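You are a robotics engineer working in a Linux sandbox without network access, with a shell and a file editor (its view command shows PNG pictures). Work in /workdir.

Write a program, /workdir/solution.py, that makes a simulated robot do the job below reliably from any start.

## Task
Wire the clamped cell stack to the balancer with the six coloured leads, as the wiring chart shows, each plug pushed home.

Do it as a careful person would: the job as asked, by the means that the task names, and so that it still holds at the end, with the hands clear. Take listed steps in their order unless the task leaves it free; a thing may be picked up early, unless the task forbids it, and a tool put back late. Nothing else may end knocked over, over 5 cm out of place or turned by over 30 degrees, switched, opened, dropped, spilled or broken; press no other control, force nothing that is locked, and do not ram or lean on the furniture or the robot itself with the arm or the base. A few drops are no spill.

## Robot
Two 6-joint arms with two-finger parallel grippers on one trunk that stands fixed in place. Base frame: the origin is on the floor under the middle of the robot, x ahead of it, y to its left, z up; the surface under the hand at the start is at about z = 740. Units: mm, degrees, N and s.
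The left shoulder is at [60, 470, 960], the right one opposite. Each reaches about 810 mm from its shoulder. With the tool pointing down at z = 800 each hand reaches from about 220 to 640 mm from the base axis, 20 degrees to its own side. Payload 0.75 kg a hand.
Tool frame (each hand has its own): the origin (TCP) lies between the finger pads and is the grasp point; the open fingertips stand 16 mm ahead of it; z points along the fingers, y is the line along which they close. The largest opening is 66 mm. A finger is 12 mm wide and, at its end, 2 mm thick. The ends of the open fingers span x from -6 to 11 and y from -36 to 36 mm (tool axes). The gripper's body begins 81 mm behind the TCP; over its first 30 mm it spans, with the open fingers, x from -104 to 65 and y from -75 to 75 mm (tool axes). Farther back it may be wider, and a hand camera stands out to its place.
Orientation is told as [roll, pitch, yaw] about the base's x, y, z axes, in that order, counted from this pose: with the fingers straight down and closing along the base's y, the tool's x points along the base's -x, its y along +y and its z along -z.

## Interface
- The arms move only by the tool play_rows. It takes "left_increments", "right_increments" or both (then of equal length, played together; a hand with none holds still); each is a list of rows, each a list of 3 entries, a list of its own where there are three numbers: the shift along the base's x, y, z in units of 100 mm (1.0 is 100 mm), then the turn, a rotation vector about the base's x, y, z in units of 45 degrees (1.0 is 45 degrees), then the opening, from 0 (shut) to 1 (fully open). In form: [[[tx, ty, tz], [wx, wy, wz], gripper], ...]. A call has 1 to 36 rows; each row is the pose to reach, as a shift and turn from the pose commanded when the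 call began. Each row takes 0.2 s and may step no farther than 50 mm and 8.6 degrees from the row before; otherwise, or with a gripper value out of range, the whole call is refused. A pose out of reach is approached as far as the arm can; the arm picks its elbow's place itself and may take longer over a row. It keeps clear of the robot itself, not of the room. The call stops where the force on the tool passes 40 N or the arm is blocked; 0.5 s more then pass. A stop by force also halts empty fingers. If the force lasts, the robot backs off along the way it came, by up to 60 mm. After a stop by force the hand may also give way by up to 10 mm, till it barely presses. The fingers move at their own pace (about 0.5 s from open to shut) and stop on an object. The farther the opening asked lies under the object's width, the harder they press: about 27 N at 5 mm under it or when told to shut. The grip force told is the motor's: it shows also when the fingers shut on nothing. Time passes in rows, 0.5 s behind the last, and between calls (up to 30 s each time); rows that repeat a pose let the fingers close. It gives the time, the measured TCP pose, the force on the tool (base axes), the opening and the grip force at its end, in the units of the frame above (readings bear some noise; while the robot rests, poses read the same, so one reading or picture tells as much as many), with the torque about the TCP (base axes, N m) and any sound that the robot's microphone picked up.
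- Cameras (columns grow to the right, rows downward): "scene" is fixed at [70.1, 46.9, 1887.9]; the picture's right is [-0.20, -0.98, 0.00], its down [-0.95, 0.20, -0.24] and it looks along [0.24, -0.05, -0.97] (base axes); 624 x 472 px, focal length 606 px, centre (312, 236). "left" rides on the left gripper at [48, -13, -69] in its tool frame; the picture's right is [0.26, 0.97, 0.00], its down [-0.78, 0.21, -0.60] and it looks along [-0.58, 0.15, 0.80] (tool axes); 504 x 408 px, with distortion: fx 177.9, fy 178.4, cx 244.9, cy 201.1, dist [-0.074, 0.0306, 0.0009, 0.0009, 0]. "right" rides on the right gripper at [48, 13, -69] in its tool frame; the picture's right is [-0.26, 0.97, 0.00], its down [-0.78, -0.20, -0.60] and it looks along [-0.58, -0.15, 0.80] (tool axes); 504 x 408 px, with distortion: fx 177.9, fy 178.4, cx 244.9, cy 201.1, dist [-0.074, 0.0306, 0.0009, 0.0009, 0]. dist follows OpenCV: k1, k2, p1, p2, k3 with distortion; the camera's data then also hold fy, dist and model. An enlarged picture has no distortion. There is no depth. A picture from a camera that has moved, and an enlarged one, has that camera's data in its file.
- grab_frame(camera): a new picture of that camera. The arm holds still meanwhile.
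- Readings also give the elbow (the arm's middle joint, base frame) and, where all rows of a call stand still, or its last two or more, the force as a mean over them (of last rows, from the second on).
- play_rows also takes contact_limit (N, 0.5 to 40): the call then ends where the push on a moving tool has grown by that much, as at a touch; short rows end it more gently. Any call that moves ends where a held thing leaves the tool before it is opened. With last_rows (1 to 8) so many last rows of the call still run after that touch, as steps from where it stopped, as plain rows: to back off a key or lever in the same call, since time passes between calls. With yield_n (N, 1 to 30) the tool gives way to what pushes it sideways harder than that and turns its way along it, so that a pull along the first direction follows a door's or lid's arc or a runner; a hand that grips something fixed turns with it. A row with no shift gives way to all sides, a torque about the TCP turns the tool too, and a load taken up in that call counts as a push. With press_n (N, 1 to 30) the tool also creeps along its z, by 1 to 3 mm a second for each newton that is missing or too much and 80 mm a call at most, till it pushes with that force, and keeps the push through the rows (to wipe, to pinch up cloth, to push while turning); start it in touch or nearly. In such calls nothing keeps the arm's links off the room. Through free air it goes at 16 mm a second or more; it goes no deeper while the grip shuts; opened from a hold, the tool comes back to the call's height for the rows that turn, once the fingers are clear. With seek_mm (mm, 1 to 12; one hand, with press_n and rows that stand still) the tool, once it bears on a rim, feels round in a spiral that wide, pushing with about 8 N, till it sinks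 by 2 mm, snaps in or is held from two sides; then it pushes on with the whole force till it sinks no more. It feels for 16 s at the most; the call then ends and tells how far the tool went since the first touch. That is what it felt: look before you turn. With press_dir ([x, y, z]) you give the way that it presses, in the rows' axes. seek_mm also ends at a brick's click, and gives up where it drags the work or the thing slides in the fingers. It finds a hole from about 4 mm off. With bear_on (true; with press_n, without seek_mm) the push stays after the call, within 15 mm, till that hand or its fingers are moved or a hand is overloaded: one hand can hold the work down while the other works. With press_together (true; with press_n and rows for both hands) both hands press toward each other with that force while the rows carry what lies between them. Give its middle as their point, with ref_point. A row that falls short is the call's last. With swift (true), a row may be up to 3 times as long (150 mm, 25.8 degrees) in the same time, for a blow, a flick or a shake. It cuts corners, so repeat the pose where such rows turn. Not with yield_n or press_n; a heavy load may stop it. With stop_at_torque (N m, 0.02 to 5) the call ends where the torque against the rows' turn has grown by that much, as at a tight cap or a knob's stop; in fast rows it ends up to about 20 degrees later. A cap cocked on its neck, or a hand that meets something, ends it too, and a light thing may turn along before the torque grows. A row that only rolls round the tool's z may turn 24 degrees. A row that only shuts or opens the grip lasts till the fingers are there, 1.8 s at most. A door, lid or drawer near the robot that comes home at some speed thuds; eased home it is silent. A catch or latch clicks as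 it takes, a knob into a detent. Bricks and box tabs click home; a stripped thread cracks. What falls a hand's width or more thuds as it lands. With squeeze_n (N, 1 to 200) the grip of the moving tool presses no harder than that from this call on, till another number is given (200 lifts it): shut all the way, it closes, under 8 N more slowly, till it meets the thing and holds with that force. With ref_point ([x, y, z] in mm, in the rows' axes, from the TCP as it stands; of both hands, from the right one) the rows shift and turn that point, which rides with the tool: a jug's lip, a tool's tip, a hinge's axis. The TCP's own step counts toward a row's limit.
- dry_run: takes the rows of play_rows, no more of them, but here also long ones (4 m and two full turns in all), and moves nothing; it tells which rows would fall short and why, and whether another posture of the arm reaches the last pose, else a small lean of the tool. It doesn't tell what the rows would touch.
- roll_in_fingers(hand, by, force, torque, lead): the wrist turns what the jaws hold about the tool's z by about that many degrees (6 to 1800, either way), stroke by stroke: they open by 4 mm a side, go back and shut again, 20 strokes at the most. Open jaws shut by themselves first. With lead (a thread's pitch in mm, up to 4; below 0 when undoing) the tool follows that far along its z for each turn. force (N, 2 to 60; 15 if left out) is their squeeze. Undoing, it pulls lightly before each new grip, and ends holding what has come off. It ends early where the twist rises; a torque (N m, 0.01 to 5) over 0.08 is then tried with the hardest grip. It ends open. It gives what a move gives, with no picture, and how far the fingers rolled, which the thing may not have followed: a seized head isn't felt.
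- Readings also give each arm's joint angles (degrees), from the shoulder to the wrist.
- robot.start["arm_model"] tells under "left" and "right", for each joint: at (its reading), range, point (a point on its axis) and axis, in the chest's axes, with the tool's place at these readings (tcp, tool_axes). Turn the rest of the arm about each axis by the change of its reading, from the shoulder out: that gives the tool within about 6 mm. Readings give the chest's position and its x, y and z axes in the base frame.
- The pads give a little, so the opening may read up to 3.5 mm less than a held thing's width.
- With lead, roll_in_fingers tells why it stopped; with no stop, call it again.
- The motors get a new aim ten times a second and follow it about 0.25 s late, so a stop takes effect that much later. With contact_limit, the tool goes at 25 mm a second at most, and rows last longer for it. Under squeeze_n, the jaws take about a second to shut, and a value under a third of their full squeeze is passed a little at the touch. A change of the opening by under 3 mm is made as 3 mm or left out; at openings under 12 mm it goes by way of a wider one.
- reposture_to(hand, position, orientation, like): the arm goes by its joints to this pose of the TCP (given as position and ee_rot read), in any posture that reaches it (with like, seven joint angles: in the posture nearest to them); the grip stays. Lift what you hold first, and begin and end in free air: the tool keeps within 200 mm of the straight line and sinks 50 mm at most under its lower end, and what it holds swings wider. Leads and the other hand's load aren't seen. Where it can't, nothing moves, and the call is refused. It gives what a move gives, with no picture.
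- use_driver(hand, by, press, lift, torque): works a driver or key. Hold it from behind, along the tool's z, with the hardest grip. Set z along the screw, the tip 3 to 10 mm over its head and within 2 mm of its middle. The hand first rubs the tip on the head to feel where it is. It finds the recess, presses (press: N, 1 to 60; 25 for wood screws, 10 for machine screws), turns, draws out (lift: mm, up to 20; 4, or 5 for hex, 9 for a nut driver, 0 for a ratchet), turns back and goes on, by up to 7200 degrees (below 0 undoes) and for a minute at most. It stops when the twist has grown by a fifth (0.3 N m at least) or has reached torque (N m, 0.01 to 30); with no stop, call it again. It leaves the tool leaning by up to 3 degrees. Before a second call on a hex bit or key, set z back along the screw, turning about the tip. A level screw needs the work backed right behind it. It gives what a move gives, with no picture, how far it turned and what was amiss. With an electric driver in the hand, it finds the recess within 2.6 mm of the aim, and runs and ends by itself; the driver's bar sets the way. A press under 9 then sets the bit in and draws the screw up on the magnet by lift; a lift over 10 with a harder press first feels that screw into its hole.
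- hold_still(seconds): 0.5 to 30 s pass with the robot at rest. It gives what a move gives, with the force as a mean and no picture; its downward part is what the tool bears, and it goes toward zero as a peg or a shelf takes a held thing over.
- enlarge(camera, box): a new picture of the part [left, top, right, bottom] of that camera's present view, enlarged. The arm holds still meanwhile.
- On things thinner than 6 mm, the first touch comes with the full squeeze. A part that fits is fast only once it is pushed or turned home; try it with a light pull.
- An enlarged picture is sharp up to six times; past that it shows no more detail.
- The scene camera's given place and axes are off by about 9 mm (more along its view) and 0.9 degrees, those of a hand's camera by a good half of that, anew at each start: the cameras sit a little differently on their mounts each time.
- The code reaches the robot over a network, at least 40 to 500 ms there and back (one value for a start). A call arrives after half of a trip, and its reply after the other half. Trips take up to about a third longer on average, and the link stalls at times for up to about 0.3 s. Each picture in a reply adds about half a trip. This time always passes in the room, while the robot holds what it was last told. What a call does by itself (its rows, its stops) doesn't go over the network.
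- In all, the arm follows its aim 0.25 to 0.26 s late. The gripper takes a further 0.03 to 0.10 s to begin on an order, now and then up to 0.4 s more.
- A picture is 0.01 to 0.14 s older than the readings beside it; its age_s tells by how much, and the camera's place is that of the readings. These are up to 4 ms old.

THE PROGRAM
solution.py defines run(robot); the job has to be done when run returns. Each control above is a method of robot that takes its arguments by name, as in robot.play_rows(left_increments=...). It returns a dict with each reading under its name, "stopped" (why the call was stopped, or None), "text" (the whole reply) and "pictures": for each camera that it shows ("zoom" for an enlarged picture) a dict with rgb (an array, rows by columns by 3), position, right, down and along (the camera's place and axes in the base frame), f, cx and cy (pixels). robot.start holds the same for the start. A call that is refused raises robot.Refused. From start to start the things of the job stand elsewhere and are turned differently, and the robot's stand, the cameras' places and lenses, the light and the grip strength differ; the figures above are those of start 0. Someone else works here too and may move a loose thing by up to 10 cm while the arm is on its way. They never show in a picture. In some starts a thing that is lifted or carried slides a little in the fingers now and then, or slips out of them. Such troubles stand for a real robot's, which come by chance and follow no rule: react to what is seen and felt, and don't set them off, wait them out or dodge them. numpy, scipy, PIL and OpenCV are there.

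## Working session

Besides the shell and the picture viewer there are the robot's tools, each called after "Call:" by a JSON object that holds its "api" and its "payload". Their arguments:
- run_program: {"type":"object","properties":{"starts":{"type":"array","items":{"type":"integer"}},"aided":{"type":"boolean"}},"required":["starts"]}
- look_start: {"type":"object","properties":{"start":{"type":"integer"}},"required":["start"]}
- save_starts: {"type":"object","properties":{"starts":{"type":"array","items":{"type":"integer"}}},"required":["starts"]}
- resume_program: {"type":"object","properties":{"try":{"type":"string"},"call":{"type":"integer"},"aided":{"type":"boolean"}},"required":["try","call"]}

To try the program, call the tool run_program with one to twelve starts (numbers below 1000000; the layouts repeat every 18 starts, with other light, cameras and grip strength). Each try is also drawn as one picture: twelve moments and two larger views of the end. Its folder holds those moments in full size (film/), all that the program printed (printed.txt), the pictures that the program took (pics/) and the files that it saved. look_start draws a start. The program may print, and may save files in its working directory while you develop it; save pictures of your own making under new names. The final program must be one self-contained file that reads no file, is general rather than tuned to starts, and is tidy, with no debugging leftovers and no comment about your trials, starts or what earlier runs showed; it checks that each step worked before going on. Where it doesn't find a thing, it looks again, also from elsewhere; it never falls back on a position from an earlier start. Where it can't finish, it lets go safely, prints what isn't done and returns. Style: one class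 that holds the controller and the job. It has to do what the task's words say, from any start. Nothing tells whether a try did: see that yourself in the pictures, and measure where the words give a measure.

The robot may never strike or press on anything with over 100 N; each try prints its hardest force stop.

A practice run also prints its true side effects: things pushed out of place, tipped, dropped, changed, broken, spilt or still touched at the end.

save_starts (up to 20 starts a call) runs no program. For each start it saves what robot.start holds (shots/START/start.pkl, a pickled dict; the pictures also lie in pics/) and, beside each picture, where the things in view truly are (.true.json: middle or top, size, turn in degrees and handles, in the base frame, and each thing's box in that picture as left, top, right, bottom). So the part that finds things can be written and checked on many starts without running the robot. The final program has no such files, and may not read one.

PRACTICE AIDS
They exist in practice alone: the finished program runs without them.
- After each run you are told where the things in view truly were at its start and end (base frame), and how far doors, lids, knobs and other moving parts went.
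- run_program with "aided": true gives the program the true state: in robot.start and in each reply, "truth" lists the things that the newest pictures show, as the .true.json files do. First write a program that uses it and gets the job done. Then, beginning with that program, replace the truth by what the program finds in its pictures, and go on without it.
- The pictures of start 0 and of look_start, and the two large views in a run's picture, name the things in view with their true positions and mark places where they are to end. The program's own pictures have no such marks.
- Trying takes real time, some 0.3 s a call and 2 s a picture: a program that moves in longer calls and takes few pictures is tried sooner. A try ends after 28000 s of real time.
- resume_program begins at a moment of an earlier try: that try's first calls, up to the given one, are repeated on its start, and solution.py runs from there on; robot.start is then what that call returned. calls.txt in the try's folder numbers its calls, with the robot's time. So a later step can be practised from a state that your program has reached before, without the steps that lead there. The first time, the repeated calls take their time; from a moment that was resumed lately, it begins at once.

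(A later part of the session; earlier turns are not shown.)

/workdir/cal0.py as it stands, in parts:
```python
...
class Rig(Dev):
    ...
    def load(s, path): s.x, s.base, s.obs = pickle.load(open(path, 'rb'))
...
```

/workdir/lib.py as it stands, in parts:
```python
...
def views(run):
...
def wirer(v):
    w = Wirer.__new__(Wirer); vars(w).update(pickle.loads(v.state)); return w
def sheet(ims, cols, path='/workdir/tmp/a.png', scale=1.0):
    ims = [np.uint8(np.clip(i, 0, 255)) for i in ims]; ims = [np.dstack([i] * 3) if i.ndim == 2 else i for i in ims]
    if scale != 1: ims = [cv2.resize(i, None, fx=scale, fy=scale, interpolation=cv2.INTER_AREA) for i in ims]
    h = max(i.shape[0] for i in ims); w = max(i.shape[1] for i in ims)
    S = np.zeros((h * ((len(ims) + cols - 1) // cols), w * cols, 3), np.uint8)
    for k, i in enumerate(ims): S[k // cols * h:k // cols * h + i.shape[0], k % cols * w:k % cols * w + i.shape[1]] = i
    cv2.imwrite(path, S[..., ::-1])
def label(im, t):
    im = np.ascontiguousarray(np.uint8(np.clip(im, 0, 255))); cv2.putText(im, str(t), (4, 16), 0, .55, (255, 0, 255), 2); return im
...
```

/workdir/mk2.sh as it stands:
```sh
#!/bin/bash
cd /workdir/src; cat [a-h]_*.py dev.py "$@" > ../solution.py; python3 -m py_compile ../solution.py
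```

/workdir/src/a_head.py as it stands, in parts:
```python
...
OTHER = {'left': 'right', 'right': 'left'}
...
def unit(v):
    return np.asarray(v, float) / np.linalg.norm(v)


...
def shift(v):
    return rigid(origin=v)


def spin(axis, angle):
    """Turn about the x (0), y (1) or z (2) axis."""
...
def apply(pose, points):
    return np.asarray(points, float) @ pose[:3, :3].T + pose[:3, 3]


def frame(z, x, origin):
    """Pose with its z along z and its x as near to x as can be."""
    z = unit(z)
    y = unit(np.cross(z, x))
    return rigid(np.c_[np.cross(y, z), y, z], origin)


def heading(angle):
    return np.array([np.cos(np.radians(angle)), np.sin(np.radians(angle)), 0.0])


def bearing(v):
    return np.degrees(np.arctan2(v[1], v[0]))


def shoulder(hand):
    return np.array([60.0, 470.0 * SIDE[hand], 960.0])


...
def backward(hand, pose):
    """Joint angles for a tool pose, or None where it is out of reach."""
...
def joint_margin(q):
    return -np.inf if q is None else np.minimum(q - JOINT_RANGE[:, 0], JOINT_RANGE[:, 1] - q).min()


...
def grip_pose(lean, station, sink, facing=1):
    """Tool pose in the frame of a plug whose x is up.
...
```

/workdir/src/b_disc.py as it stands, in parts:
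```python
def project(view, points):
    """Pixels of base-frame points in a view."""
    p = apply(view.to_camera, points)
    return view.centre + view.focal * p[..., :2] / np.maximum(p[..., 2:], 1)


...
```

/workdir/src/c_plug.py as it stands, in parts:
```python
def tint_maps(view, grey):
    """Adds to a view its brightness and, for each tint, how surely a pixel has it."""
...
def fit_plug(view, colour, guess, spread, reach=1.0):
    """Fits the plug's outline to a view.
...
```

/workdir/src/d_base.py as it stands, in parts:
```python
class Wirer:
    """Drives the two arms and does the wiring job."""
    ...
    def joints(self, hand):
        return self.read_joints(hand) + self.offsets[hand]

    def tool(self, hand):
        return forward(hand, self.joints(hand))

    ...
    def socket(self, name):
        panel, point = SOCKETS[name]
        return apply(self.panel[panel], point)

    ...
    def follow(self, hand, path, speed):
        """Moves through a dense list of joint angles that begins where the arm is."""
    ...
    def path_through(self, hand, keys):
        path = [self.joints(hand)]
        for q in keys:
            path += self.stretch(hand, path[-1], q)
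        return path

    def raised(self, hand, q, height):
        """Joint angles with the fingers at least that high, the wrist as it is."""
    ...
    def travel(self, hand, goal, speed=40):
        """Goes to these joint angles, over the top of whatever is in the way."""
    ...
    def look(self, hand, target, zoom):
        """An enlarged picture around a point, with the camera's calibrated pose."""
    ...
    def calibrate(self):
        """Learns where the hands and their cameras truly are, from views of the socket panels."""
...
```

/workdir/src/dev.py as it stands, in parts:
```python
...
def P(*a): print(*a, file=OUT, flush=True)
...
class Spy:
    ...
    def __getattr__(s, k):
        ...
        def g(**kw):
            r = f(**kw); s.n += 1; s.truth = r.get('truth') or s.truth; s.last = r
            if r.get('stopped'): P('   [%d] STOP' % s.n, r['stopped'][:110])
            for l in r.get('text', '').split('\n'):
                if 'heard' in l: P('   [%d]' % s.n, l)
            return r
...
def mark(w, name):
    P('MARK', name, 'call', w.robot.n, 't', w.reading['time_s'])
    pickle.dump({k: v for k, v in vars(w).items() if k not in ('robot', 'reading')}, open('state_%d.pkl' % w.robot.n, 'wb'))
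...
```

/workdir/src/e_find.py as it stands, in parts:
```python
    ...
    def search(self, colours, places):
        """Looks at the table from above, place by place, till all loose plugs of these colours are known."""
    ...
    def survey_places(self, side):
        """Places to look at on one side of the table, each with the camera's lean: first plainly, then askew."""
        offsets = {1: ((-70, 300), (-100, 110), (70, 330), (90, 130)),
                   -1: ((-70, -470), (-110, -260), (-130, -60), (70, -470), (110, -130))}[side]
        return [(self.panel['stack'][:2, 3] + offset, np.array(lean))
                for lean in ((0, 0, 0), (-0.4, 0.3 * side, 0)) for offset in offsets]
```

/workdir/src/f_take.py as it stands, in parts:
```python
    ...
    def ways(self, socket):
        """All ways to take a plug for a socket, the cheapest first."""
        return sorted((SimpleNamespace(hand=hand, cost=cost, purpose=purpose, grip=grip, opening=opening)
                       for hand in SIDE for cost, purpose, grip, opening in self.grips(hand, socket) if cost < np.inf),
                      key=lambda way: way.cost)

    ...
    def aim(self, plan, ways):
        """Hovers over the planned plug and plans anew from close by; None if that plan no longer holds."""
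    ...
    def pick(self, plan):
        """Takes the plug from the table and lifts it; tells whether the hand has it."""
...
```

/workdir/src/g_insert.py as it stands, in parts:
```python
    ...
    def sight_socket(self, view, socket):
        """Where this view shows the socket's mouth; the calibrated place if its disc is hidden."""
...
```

View /workdir/tmp/a.png

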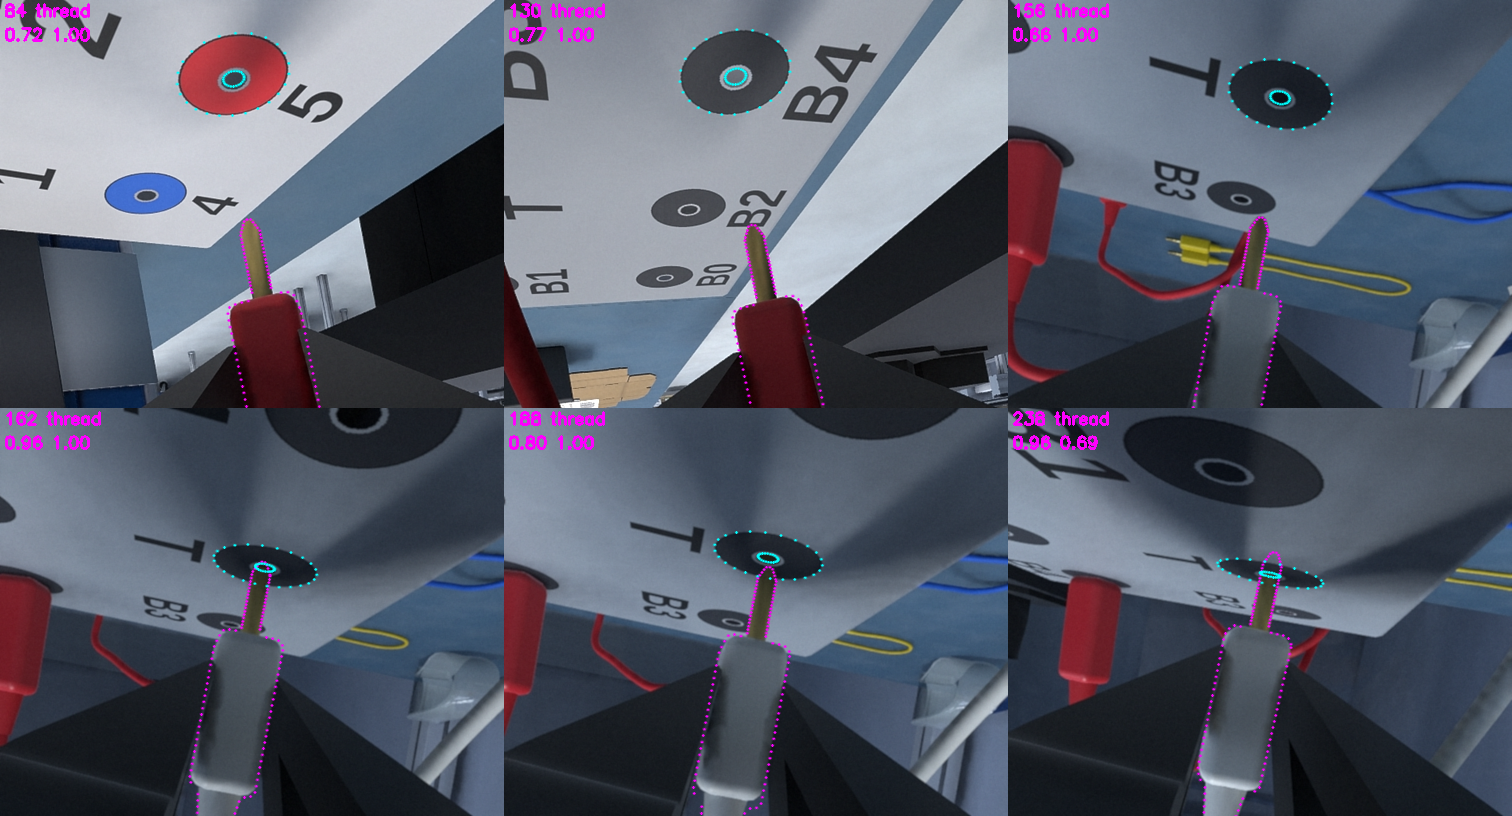

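```bash
cd /workdir && python3 - <<'E'
s = open('src/dev.py').read()
s = s.replace("            if r.get('stopped')", """            with open('calls.pkl', 'ab') as fh: pickle.dump((s.n, k, kw, {a: b for a, b in r.items() if a not in ('pictures',)}), fh)
            if r.get('stopped')""")
open('src/dev.py', 'w').write(s)
E
cat >> lib.py <<'E'

def calls(run):
    out = {}
    with open('/workdir/runs/%s/calls.pkl' % run, 'rb') as f:
        while True:
            try: n, k, kw, r = pickle.load(f)
            except EOFError: break
            out[n] = (k, kw, r)
    return out
E
sed -n '155,170p' runs/020_start2/calls.txt | cut -c1-260
cat > m19.py <<'E'
from lib import *
V = views('020_start2'); ims=[]
for v in V:
    if v.n in (162,169,180,188,238,251):
        w = wirer(v); L = w.held['left']; tint_maps(v, w.grey['left'])
        pose = fit_plug(v, L.colour, v.tool @ L.pose, (1.2, 3, 2, 1.5, .5, 2))[0]; m = w.sight_socket(v, 'T')
        print(v.n, apply(pose, 32*Z) - m, 'cam', v.camera[:3,3]-m, [(t['centre'], t['tilt']) for t in v.truth if t['name']=='white plug' and t['centre'][2]>800], w.socket('T'))
        u0, v0 = np.int32(project(v, m)); ims.append(label(cv2.resize(v.rgb[v0-40:v0+70, u0-70:u0+70], None, fx=3, fy=3, interpolation=cv2.INTER_CUBIC)*1.8, v.n))
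sheet(ims,3)
E
python3 m19.py
```

```text
155 214.1 s play_rows
156 214.2 s enlarge
157 215.3 s play_rows
158 216.3 s play_rows
159 217.0 s play_rows
160 217.8 s play_rows
161 219.4 s play_rows
162 219.5 s enlarge
163 221.0 s play_rows
164 222.0 s play_rows
165 222.9 s play_rows
166 223.9 s play_rows
167 224.9 s play_rows
168 226.5 s play_rows
169 226.6 s enlarge
170 228.1 s play_rows
162 [-0.27 -1.65 -1.45] cam [-15.84 103.4   39.04] [([466.0, -15.0, 891.0], 2)] [467.6  -11.66 861.87]
169 [ 1.31 -4.69  0.38] cam [-13.26  97.88  39.57] [([468.0, -21.0, 892.0], 3)] [467.6  -11.66 861.87]
180 [ 0.15 -0.89 -1.14] cam [-14.45 103.09  40.16] [([467.0, -16.0, 891.0], 1)] [467.6  -11.66 861.87]
188 [ 1.07 -3.49  0.57] cam [-14.52  98.67  40.46] [([468.0, -20.0, 892.0], 2)] [467.6  -11.66 861.87]
238 [-0.2  -2.36 -4.72] cam [ 13.48 104.57  20.5 ] [([467.0, -14.0, 888.0], 2)] [467.6  -11.66 861.87]
251 [-0.42 -3.41  3.3 ] cam [12.77 85.24 22.68] [([464.0, -33.0, 892.0], 3)] [467.6  -11.66 861.87]
```

View /workdir/tmp/a.png

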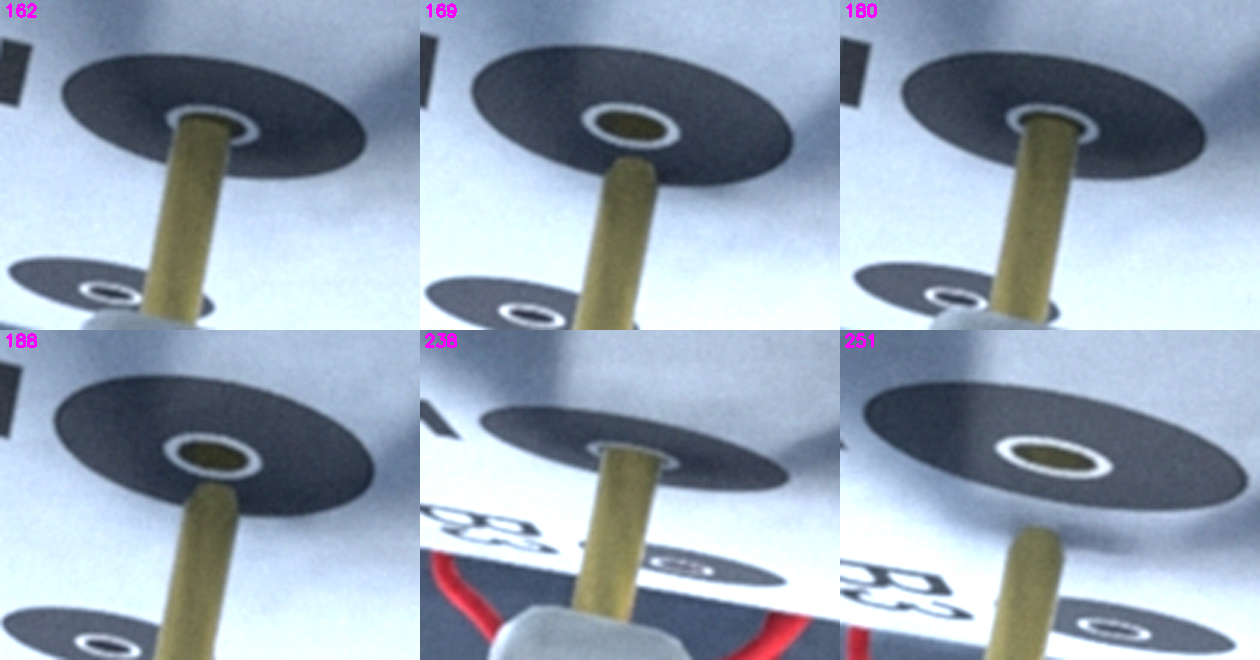

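```bash
cd /workdir && grep -vE "approach|sight_socket|close_on.*True" runs/020_start4/out.txt | cut -c1-140 | head -50; python3 - <<'E'
from lib import *
ims=[]
for r,ns in (('020_start2',None),('020_start4',None)):
    V=views(r)
    S=[v for v in V if 'look_from_above<search' in v.tag and v.hand=='right']
    print([v.n for v in S])
    ims+=[label(v.rgb,(r[4:],v.n)) for v in (S[:1]+S[-2:] if r[-1]=='2' else S[:1]+S[-2:])]
sheet(ims,3)
E
```

```text
search True 67
search True 76
MARK red call 76 t 113.8
[76-79] aim[] -> * c11 insert right op28 lean38 st0 at [-104. -418. -116.] az169 lit13
[86-87] check_hold['right'] -> True lean37.9 corner[-4.5  0.8  1.3] yaw-0.4 roll0.1 op11.8
[76-87] fetch['red', '5'] -> right 
[90-90] check_hold['right'] -> True lean36.9 corner[-4.3  0.9  1. ] yaw-0.1 roll0.7 op11.8
[98-98] check_hold['right'] -> True lean35.4 corner[-4.   1.   1.1] yaw0.2 roll0.8 op11.8
[108-108] check_hold['right'] -> True lean33.8 corner[-1.8  1.3  0.6] yaw0.2 roll0.2 op11.8
[120-120] check_hold['right'] -> True lean33.7 corner[-2.2  1.2  0.4] yaw0.1 roll0.5 op11.8
[130-130] check_hold['right'] -> True lean34.2 corner[-1.4  1.3  0.7] yaw-0.1 roll0.2 op11.8
[87-142] thread['right', '5'] -> False az-59 q[  24.   52.   71.   59.   78. -123.] tip [0.8 1.1 3.2]
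   [152] STOP stopped in row 1 (right hand): the force on the tool passed its limit at 40 N (the readings are from after the
[143-154] lay_down['right'] -> True 
[154-157] aim[] -> None None
[157-160] aim[] -> * c11 insert right op28 lean44 st0 at [-109. -307. -114.] az-70 lit18
[167-168] check_hold['right'] -> True lean44.8 corner[-7.6  0.9 -0.2] yaw0.4 roll0.7 op11.8
[154-168] fetch['red', '5'] -> right 
[171-171] check_hold['right'] -> True lean42.8 corner[-6.9  1.1 -0.7] yaw0.5 roll1.7 op11.8
[180-180] check_hold['right'] -> True lean42.7 corner[-6.   1.1 -1. ] yaw0.2 roll1.8 op11.8
[192-192] check_hold['right'] -> True lean42.3 corner[-5.   1.1 -1.3] yaw0.7 roll1.4 op11.8
[199-199] check_hold['right'] -> True lean41.1 corner[-5.6  1.  -1.2] yaw0.7 roll1.4 op11.8
[210-210] check_hold['right'] -> True lean39.5 corner[-4.6  1.2 -1.7] yaw1.1 roll1.2 op11.8
[168-218] thread['right', '5'] -> False az-60 q[  25.   49.   71.   53.   74. -120.] tip [3.6 5.8 0.3]
[219-225] lay_down['right'] -> True 
[225-231] aim[] -> * c13 insert right op28 lean31 st0 at [-103. -366. -115.] az-153 lit11
[239-240] check_hold['right'] -> True lean29.7 corner[-4.7  0.7  0.5] yaw-0.7 roll-0.0 op11.8
[225-240] fetch['red', '5'] -> right 
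[243-243] check_hold['right'] -> True lean27.4 corner[-5.1  0.6  0.3] yaw-0.5 roll0.2 op11.8
[251-251] check_hold['right'] -> True lean26.4 corner[-4.7  0.7  0.1] yaw-0.4 roll0.3 op11.8
[262-262] check_hold['right'] -> True lean26.2 corner[-3.3  0.9 -0.1] yaw-0.4 roll0.4 op11.8
[240-270] thread['right', '5'] -> True az-75 q[  21.   48.   87.   75.   68. -130.] tip [ 3.3  3.1 -5. ]
[270-272] press_home['right'] -> False z 49.4 F[-0.2  1.7  9.5]
   [273] STOP stopped in row 6 (right hand): the force on the tool passed its limit at 40 N (the readings are from after the
[273-279] lay_down['right'] -> True 
[76-279] connect['red', '5'] -> False 
MARK end call 280 t 375.9
[70, 99]
[70, 72, 74, 76]
```

View /workdir/tmp/a.png

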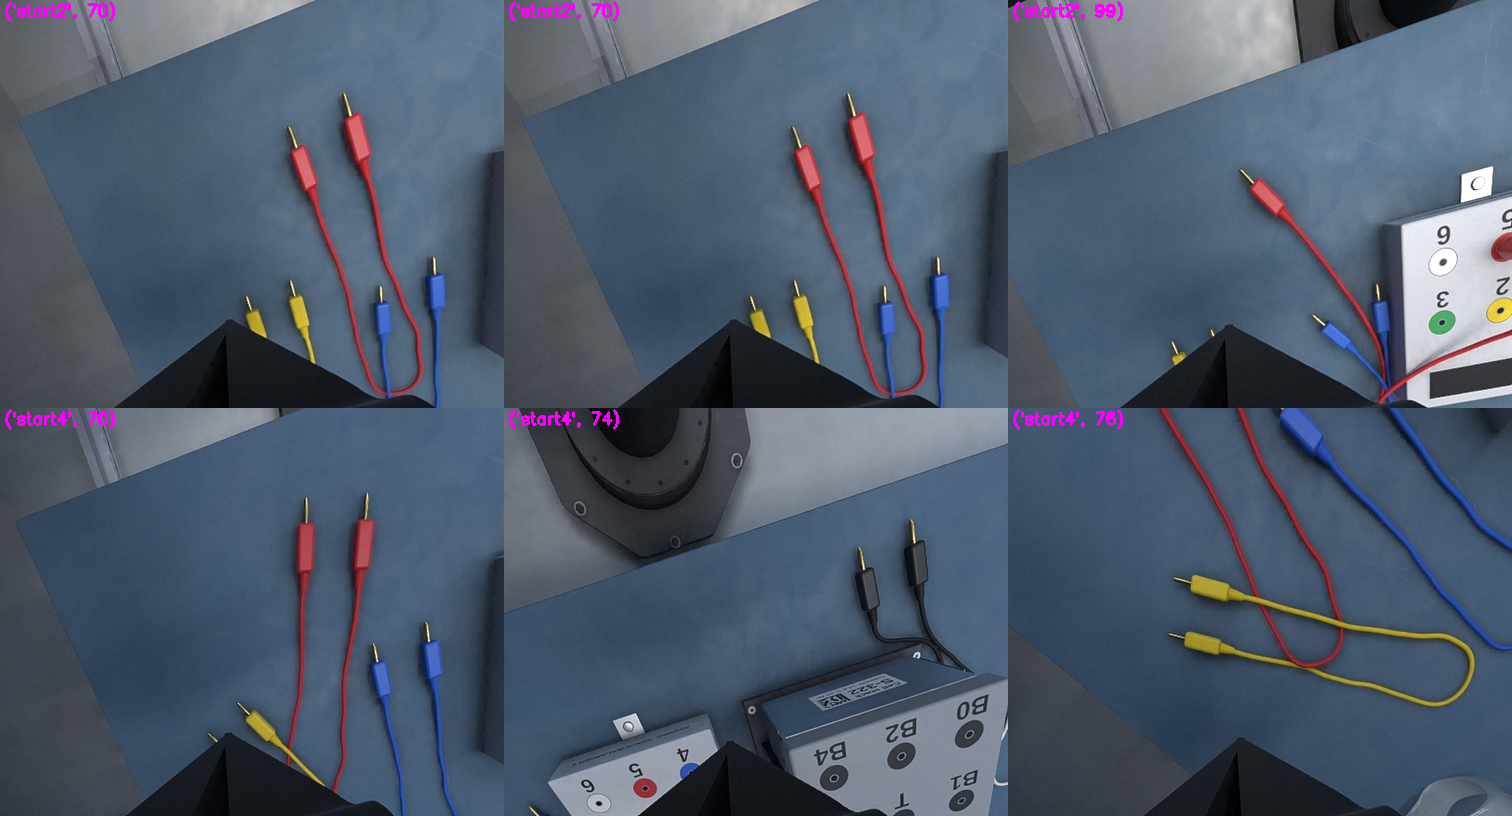

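```bash
cd /workdir && python3 - <<'E'
import json
t=json.load(open('shots/0/pics/000_scene.true.json')); 
L=t if isinstance(t,list) else t.get('things',t)
print([ (x['name'],x.get('centre') or x.get('top')) for x in L][:30])
E
cat runs/01[789]_*/out.txt | grep -o "^{'balancer.*'stack': (array([^)]*)" | sed 's/.*stack.: (array(//' | tr '\n' ' '; ls runs | grep -E "^01[789]" | tr '\n' ' '
```

```text
[('green lead', [522.0, 424.0, 743.0]), ('green plug', [378.0, 419.0, 746.0]), ('green plug', [386.0, 376.0, 746.0]), ('white lead', [504.0, 276.0, 745.0]), ('white plug', [356.0, 283.0, 747.0]), ('white plug', [369.0, 237.0, 746.0]), ('black lead', [418.0, 254.0, 743.0]), ('black plug', [278.0, 219.0, 746.0]), ('black plug', [294.0, 179.0, 746.0]), ('blue lead', [388.0, -277.0, 752.0]), ('blue plug', [283.0, -229.0, 746.0]), ('blue plug', [291.0, -273.0, 746.0]), ('red lead', [560.0, -422.0, 743.0]), ('red plug', [430.0, -359.0, 746.0]), ('red plug', [417.0, -401.0, 746.0]), ('yellow lead', [427.0, -349.0, 745.0])]
[481.1 ,  30.61, 862.11]) [434.45, -68.81, 862.24]) [390.69,  38.94, 862.26]) [435.52,  38.88, 861.24]) [482.75,  32.01, 861.81]) [444.07, -17.32, 862.16]) [437.88, -12.92, 861.05]) [483.  ,  91.01, 862.86]) [392.55, -54.13, 861.23]) [437.09, -61.42, 860.78]) [486.7 ,  -8.81, 862.27]) [436.44,  34.34, 862.08]) [390.74,  38.74, 862.84]) [480.57,  31.19, 863.16]) [437.94, -11.98, 861.48]) [387.21, -59.28, 860.21]) [437.24,  87.66, 861.58]) [480.84,  90.95, 863.47]) [386.17,  34.4 , 862.23]) [486.31,  -8.85, 862.53]) 017_start1 017_start15 018_start0 018_start11 018_start13 018_start17 018_start2 018_start22 018_start25 018_start34 018_start6 018_start9 019_start0 019_start1 019_start2 019_start25 019_start3 019_start4 019_start5 019_start6 
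```

```bash
cd /workdir && cat > src/x4.py <<'E'
def high_pose(w, hand, point):
    load = w.held[hand]; opts = []; here = w.joints(hand)
    out = bearing(point - shoulder(hand))
    for az, pitch, roll in itertools.product((-30, 0, 30), (-0.6, -0.3, 0, 0.3), (90, -90, 60, -60, 120, -120)):
        R = frame(heading(out + az) + pitch * Z, -Z, (0, 0, 0)) @ spin(2, roll)
        plug = R @ load.pose
        T = shift(point - apply(plug, -45 * Z)) @ R
        q = backward(hand, T)
        if joint_margin(q) > 5: opts.append((60 / joint_margin(q) + 6 * abs(plug[2, 2]) + np.abs(q - here).max() / 40, q))
    return min(opts, key=lambda o: o[0])[1]
def run(robot):
    w = Wirer(Spy(robot))
    w.calibrate()
    for side, cs in ((1, ('black', 'white', 'green')), (-1, ('blue', 'red', 'yellow'))):
        P('search', w.search(cs, w.survey_places(side)), w.robot.n)
    mark(w, 'survey')
    S = w.panel['stack'][:3, 3]
    c = 'red'; ways = [x for x in w.ways('5') if x.purpose == 'insert']
    plan = w.aim(w.plan(w.lying[c], ways), ways); w.pick(plan); h = plan.hand; o = OTHER[h]
    mark(w, 'picked')
    p = apply(plan.plug.pose, -100 * Z)
    def tr(tag): P(tag, w.reading['time_s'], [(t['centre'], t['tilt'], t['yaw']) for t in w.robot.truth if t['name'] == c + ' plug'], apply(w.tool(h) @ w.held[h].pose, -28 * Z), w.joints(h).round(0))
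    q1 = high_pose(w, h, np.r_[p[:2], w.table + 630])
    w.follow(h, w.path_through(h, [w.raised(h, w.joints(h), w.table + 200), q1]), 25)
    w.robot.grab_frame(camera='scene'); tr('lifted')
    spot = np.array([S[0] - 100, -100, w.table + 130])
    w.follow(h, w.path_through(h, [high_pose(w, h, spot + 500 * Z)]), 15)
    w.robot.grab_frame(camera='scene'); tr('moved')
    home = frame(-Z, unit((shoulder(o) - spot) * [1, 1, 0]), spot)
    w.opening[o] = 50; w.travel(o, backward(o, home @ grip_pose(42, -2, 8) @ shift(-90 * Z)))
    for k in range(8):
        w.look(o, spot, 1.6); w.reading = w.robot.hold_still(seconds=0.5 if k < 6 else 5); tr('hang')
    mark(w, 'end')
E
./mk2.sh x4.py && echo ok
```

```text
ok
```

Call:
{"api": "run_program", "payload": {"starts": [2,4], "aided": true}}

```text
start 2: the program ran to its end; ended at 146 s after 102 calls; force stops 0; side effects: wi red lead b is still touched; picture: runs/021_start2/film.png
truly, at the start (base frame, mm): green lead middle [612.0, 274.0, 744.0]; green plug middle [474.0, 315.0, 747.0], turned -98.0 degrees; green plug middle [467.0, 271.0, 747.0], turned -98.0 degrees; white lead middle [463.0, 261.0, 743.0]; white plug middle [323.0, 223.0, 746.0], turned -66.0 degrees; white plug middle [341.0, 183.0, 746.0], turned -66.0 degrees; black lead middle [552.0, 93.0, 743.0]; black plug middle [423.0, 158.0, 746.0], turned -108.0 degrees; black plug middle [410.0, 116.0, 746.0], turned -108.0 degrees; blue lead middle [621.0, -353.0, 743.0]; blue plug middle [470.0, -335.0, 746.0], turned -87.0 degrees; blue plug middle [485.0, -384.0, 746.0], turned -91.0 degrees; red lead middle [478.0, -387.0, 743.0]; red plug middle [333.0, -393.0, 746.0], turned -79.0 degrees; red plug middle [342.0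, -436.0, 746.0], turned -79.0 degrees; yellow lead middle [602.0, -473.0, 743.0]
truly, at the end (base frame, mm): green lead middle [612.0, 274.0, 744.0]; green plug middle [474.0, 315.0, 747.0], turned -98.0 degrees; green plug middle [467.0, 271.0, 747.0], turned -98.0 degrees; white lead middle [463.0, 261.0, 743.0]; white plug middle [323.0, 223.0, 746.0], turned -66.0 degrees; white plug middle [341.0, 183.0, 746.0], turned -66.0 degrees; black lead middle [552.0, 93.0, 743.0]; black plug middle [423.0, 158.0, 746.0], turned -108.0 degrees; black plug middle [410.0, 116.0, 746.0], turned -108.0 degrees; blue lead middle [605.0, -361.0, 743.0]; blue plug middle [470.0, -335.0, 746.0], turned -87.0 degrees; blue plug middle [454.0, -382.0, 746.0], turned -90.0 degrees; red lead middle [325.0, -77.0, 1160.0]; red plug middle [328.0, -83.0, 902.0], turned -59.0 degrees; red plug middle [375.0, -126.0, 1371.0], turned 158.0 degrees; yellow lead middle [602.0, -473.0, 743.0]

start 4: the program ran to its end; ended at 172 s after 109 calls; force stops 0; side effects: wi red lead b is still touched; picture: runs/021_start4/film.png
truly, at the start (base frame, mm): green lead middle [624.0, 443.0, 743.0]; green plug middle [483.0, 408.0, 746.0], turned -67.0 degrees; green plug middle [500.0, 367.0, 746.0], turned -67.0 degrees; white lead middle [534.0, 311.0, 743.0]; white plug middle [395.0, 352.0, 746.0], turned -98.0 degrees; white plug middle [389.0, 309.0, 746.0], turned -98.0 degrees; black lead middle [473.0, 213.0, 743.0]; black plug middle [354.0, 168.0, 746.0], turned -81.0 degrees; black plug middle [361.0, 124.0, 746.0], turned -81.0 degrees; blue lead middle [629.0, -244.0, 743.0]; blue plug middle [484.0, -240.0, 746.0], turned -83.0 degrees;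 blue plug middle [490.0, -284.0, 746.0], turned -83.0 degrees; red lead middle [520.0, -344.0, 743.0]; red plug middle [385.0, -290.0, 746.0], turned -102.0 degrees; red plug middle [376.0, -332.0, 746.0], turned -102.0 degrees; yellow lead middle [640.0, -344.0, 744.0]
truly, at the end (base frame, mm): green lead middle [624.0, 443.0, 743.0]; green plug middle [483.0, 408.0, 746.0], turned -67.0 degrees; green plug middle [500.0, 367.0, 746.0], turned -67.0 degrees; white lead middle [534.0, 311.0, 743.0]; white plug middle [395.0, 352.0, 746.0], turned -98.0 degrees; white plug middle [389.0, 309.0, 746.0], turned -98.0 degrees; black lead middle [473.0, 213.0, 743.0]; black plug middle [354.0, 168.0, 746.0], turned -81.0 degrees; black plug middle [361.0, 124.0, 746.0], turned -81.0 degrees; blue lead middle [629.0, -244.0, 743.0]; blue plug middle [484.0, -240.0, 746.0], turned -83.0 degrees; blue plug middle [490.0, -284.0, 746.0], turned -83.0 degrees; red lead middle [399.0, -109.0, 1162.0]; red plug middle [410.0, -115.0, 904.0], turned -20.0 degrees; red plug middle [353.0, -68.0, 1374.0], turned -44.0 degrees; yellow lead middle [640.0, -349.0, 743.0]
```

```bash
cd /workdir && for r in 2 4; do grep -E "^(lifted|moved|hang)" runs/021_start$r/out.txt | cut -c1-170; done; python3 - <<'E'
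from lib import *
ims=[]
for r in ('021_start2','021_start4'):
    V=views(r); ims+=[label(v.rgb,(r[4:],v.n)) for v in (V[-8],V[-1])]
    f=sorted(glob.glob('runs/%s/pics/*scene.png'%r))[-1]; ims.append(cv2.resize(cv2.imread(f)[...,::-1],(540,408)))
sheet(ims,3)
E
```

```text
lifted 118.5 [([355.0, -380.0, 911.0], 14, -105.0), ([458.0, -455.0, 1368.0], 89, -6.0)] [ 457.67 -424.78 1367.75] [ 24. -21.  89. -67.  49. -32.]
moved 123.7 [([361.0, -180.0, 908.0], 16, -59.0), ([376.0, -128.0, 1368.0], 91, 110.0)] [ 353.46 -111.09 1368.13] [ 65. -10.  80. -70.  46. -28.]
hang 128.4 [([331.0, -91.0, 900.0], 2, -60.0), ([375.0, -127.0, 1369.0], 91, 130.0)] [ 353.37 -110.62 1369.34] [ 65. -10.  80. -71.  46. -28.]
hang 129.6 [([330.0, -87.0, 900.0], 2, -60.0), ([375.0, -127.0, 1369.0], 91, 134.0)] [ 353.37 -110.53 1369.54] [ 65. -10.  80. -71.  46. -28.]
hang 130.9 [([330.0, -85.0, 900.0], 2, -60.0), ([375.0, -127.0, 1370.0], 91, 137.0)] [ 353.07 -110.45 1369.86] [ 65. -10.  80. -71.  46. -28.]
hang 132.1 [([329.0, -84.0, 901.0], 2, -60.0), ([375.0, -127.0, 1370.0], 91, 140.0)] [ 353.08 -110.46 1369.96] [ 65. -10.  80. -70.  46. -28.]
hang 133.3 [([329.0, -84.0, 901.0], 2, -60.0), ([375.0, -127.0, 1370.0], 91, 142.0)] [ 352.98 -110.37 1370.16] [ 65. -10.  80. -70.  46. -28.]
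hang 134.6 [([329.0, -83.0, 901.0], 2, -60.0), ([375.0, -127.0, 1370.0], 91, 144.0)] [ 352.92 -110.37 1370.33] [ 65. -10.  80. -71.  46. -28.]
hang 140.3 [([328.0, -83.0, 901.0], 2, -60.0), ([375.0, -127.0, 1371.0], 91, 153.0)] [ 352.91 -110.19 1370.67] [ 65. -10.  80. -70.  46. -28.]
hang 146.0 [([328.0, -83.0, 902.0], 2, -59.0), ([375.0, -126.0, 1371.0], 91, 158.0)] [ 352.68 -109.88 1371.07] [ 65. -10.  80. -71.  46. -28.]
lifted 141.5 [([436.0, -320.0, 907.0], 13, -58.0), ([483.0, -306.0, 1370.0], 89, -122.0)] [ 483.35 -328.47 1370.87] [  4. -13.  82.  66.  45.  32.]
moved 146.3 [([437.0, -196.0, 914.0], 12, -25.0), ([354.0, -69.0, 1372.0], 89, -39.0)] [ 369.74  -85.94 1371.69] [38. -4. 73. 67. 45. 31.]
hang 151.9 [([412.0, -121.0, 904.0], 1, -20.0), ([354.0, -69.0, 1373.0], 89, -38.0)] [ 369.29  -85.74 1373.09] [38. -4. 73. 67. 45. 31.]
hang 153.5 [([411.0, -118.0, 904.0], 2, -20.0), ([354.0, -68.0, 1373.0], 89, -38.0)] [ 369.2   -85.61 1373.32] [38. -4. 72. 67. 45. 31.]
hang 155.2 [([411.0, -116.0, 904.0], 2, -20.0), ([354.0, -68.0, 1373.0], 89, -38.0)] [ 369.09  -85.61 1373.42] [38. -4. 72. 67. 45. 31.]
hang 156.8 [([410.0, -115.0, 904.0], 2, -20.0), ([354.0, -68.0, 1373.0], 89, -38.0)] [ 368.99  -85.51 1373.41] [38. -4. 72. 67. 45. 31.]
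hang 158.3 [([410.0, -115.0, 904.0], 2, -20.0), ([354.0, -68.0, 1373.0], 89, -38.0)] [ 368.89  -85.4  1373.5 ] [38. -4. 72. 67. 45. 31.]
hang 159.9 [([410.0, -115.0, 904.0], 2, -20.0), ([354.0, -68.0, 1373.0], 89, -38.0)] [ 368.88  -85.4  1373.6 ] [38. -4. 72. 67. 45. 31.]
hang 166.0 [([410.0, -115.0, 904.0], 2, -20.0), ([354.0, -68.0, 1374.0], 89, -41.0)] [ 368.78  -85.1  1373.69] [39. -4. 72. 67. 45. 31.]
hang 172.2 [([410.0, -115.0, 904.0], 2, -20.0), ([353.0, -68.0, 1374.0], 89, -44.0)] [ 368.88  -85.07 1374.03] [38. -4. 72. 67. 45. 31.]
```

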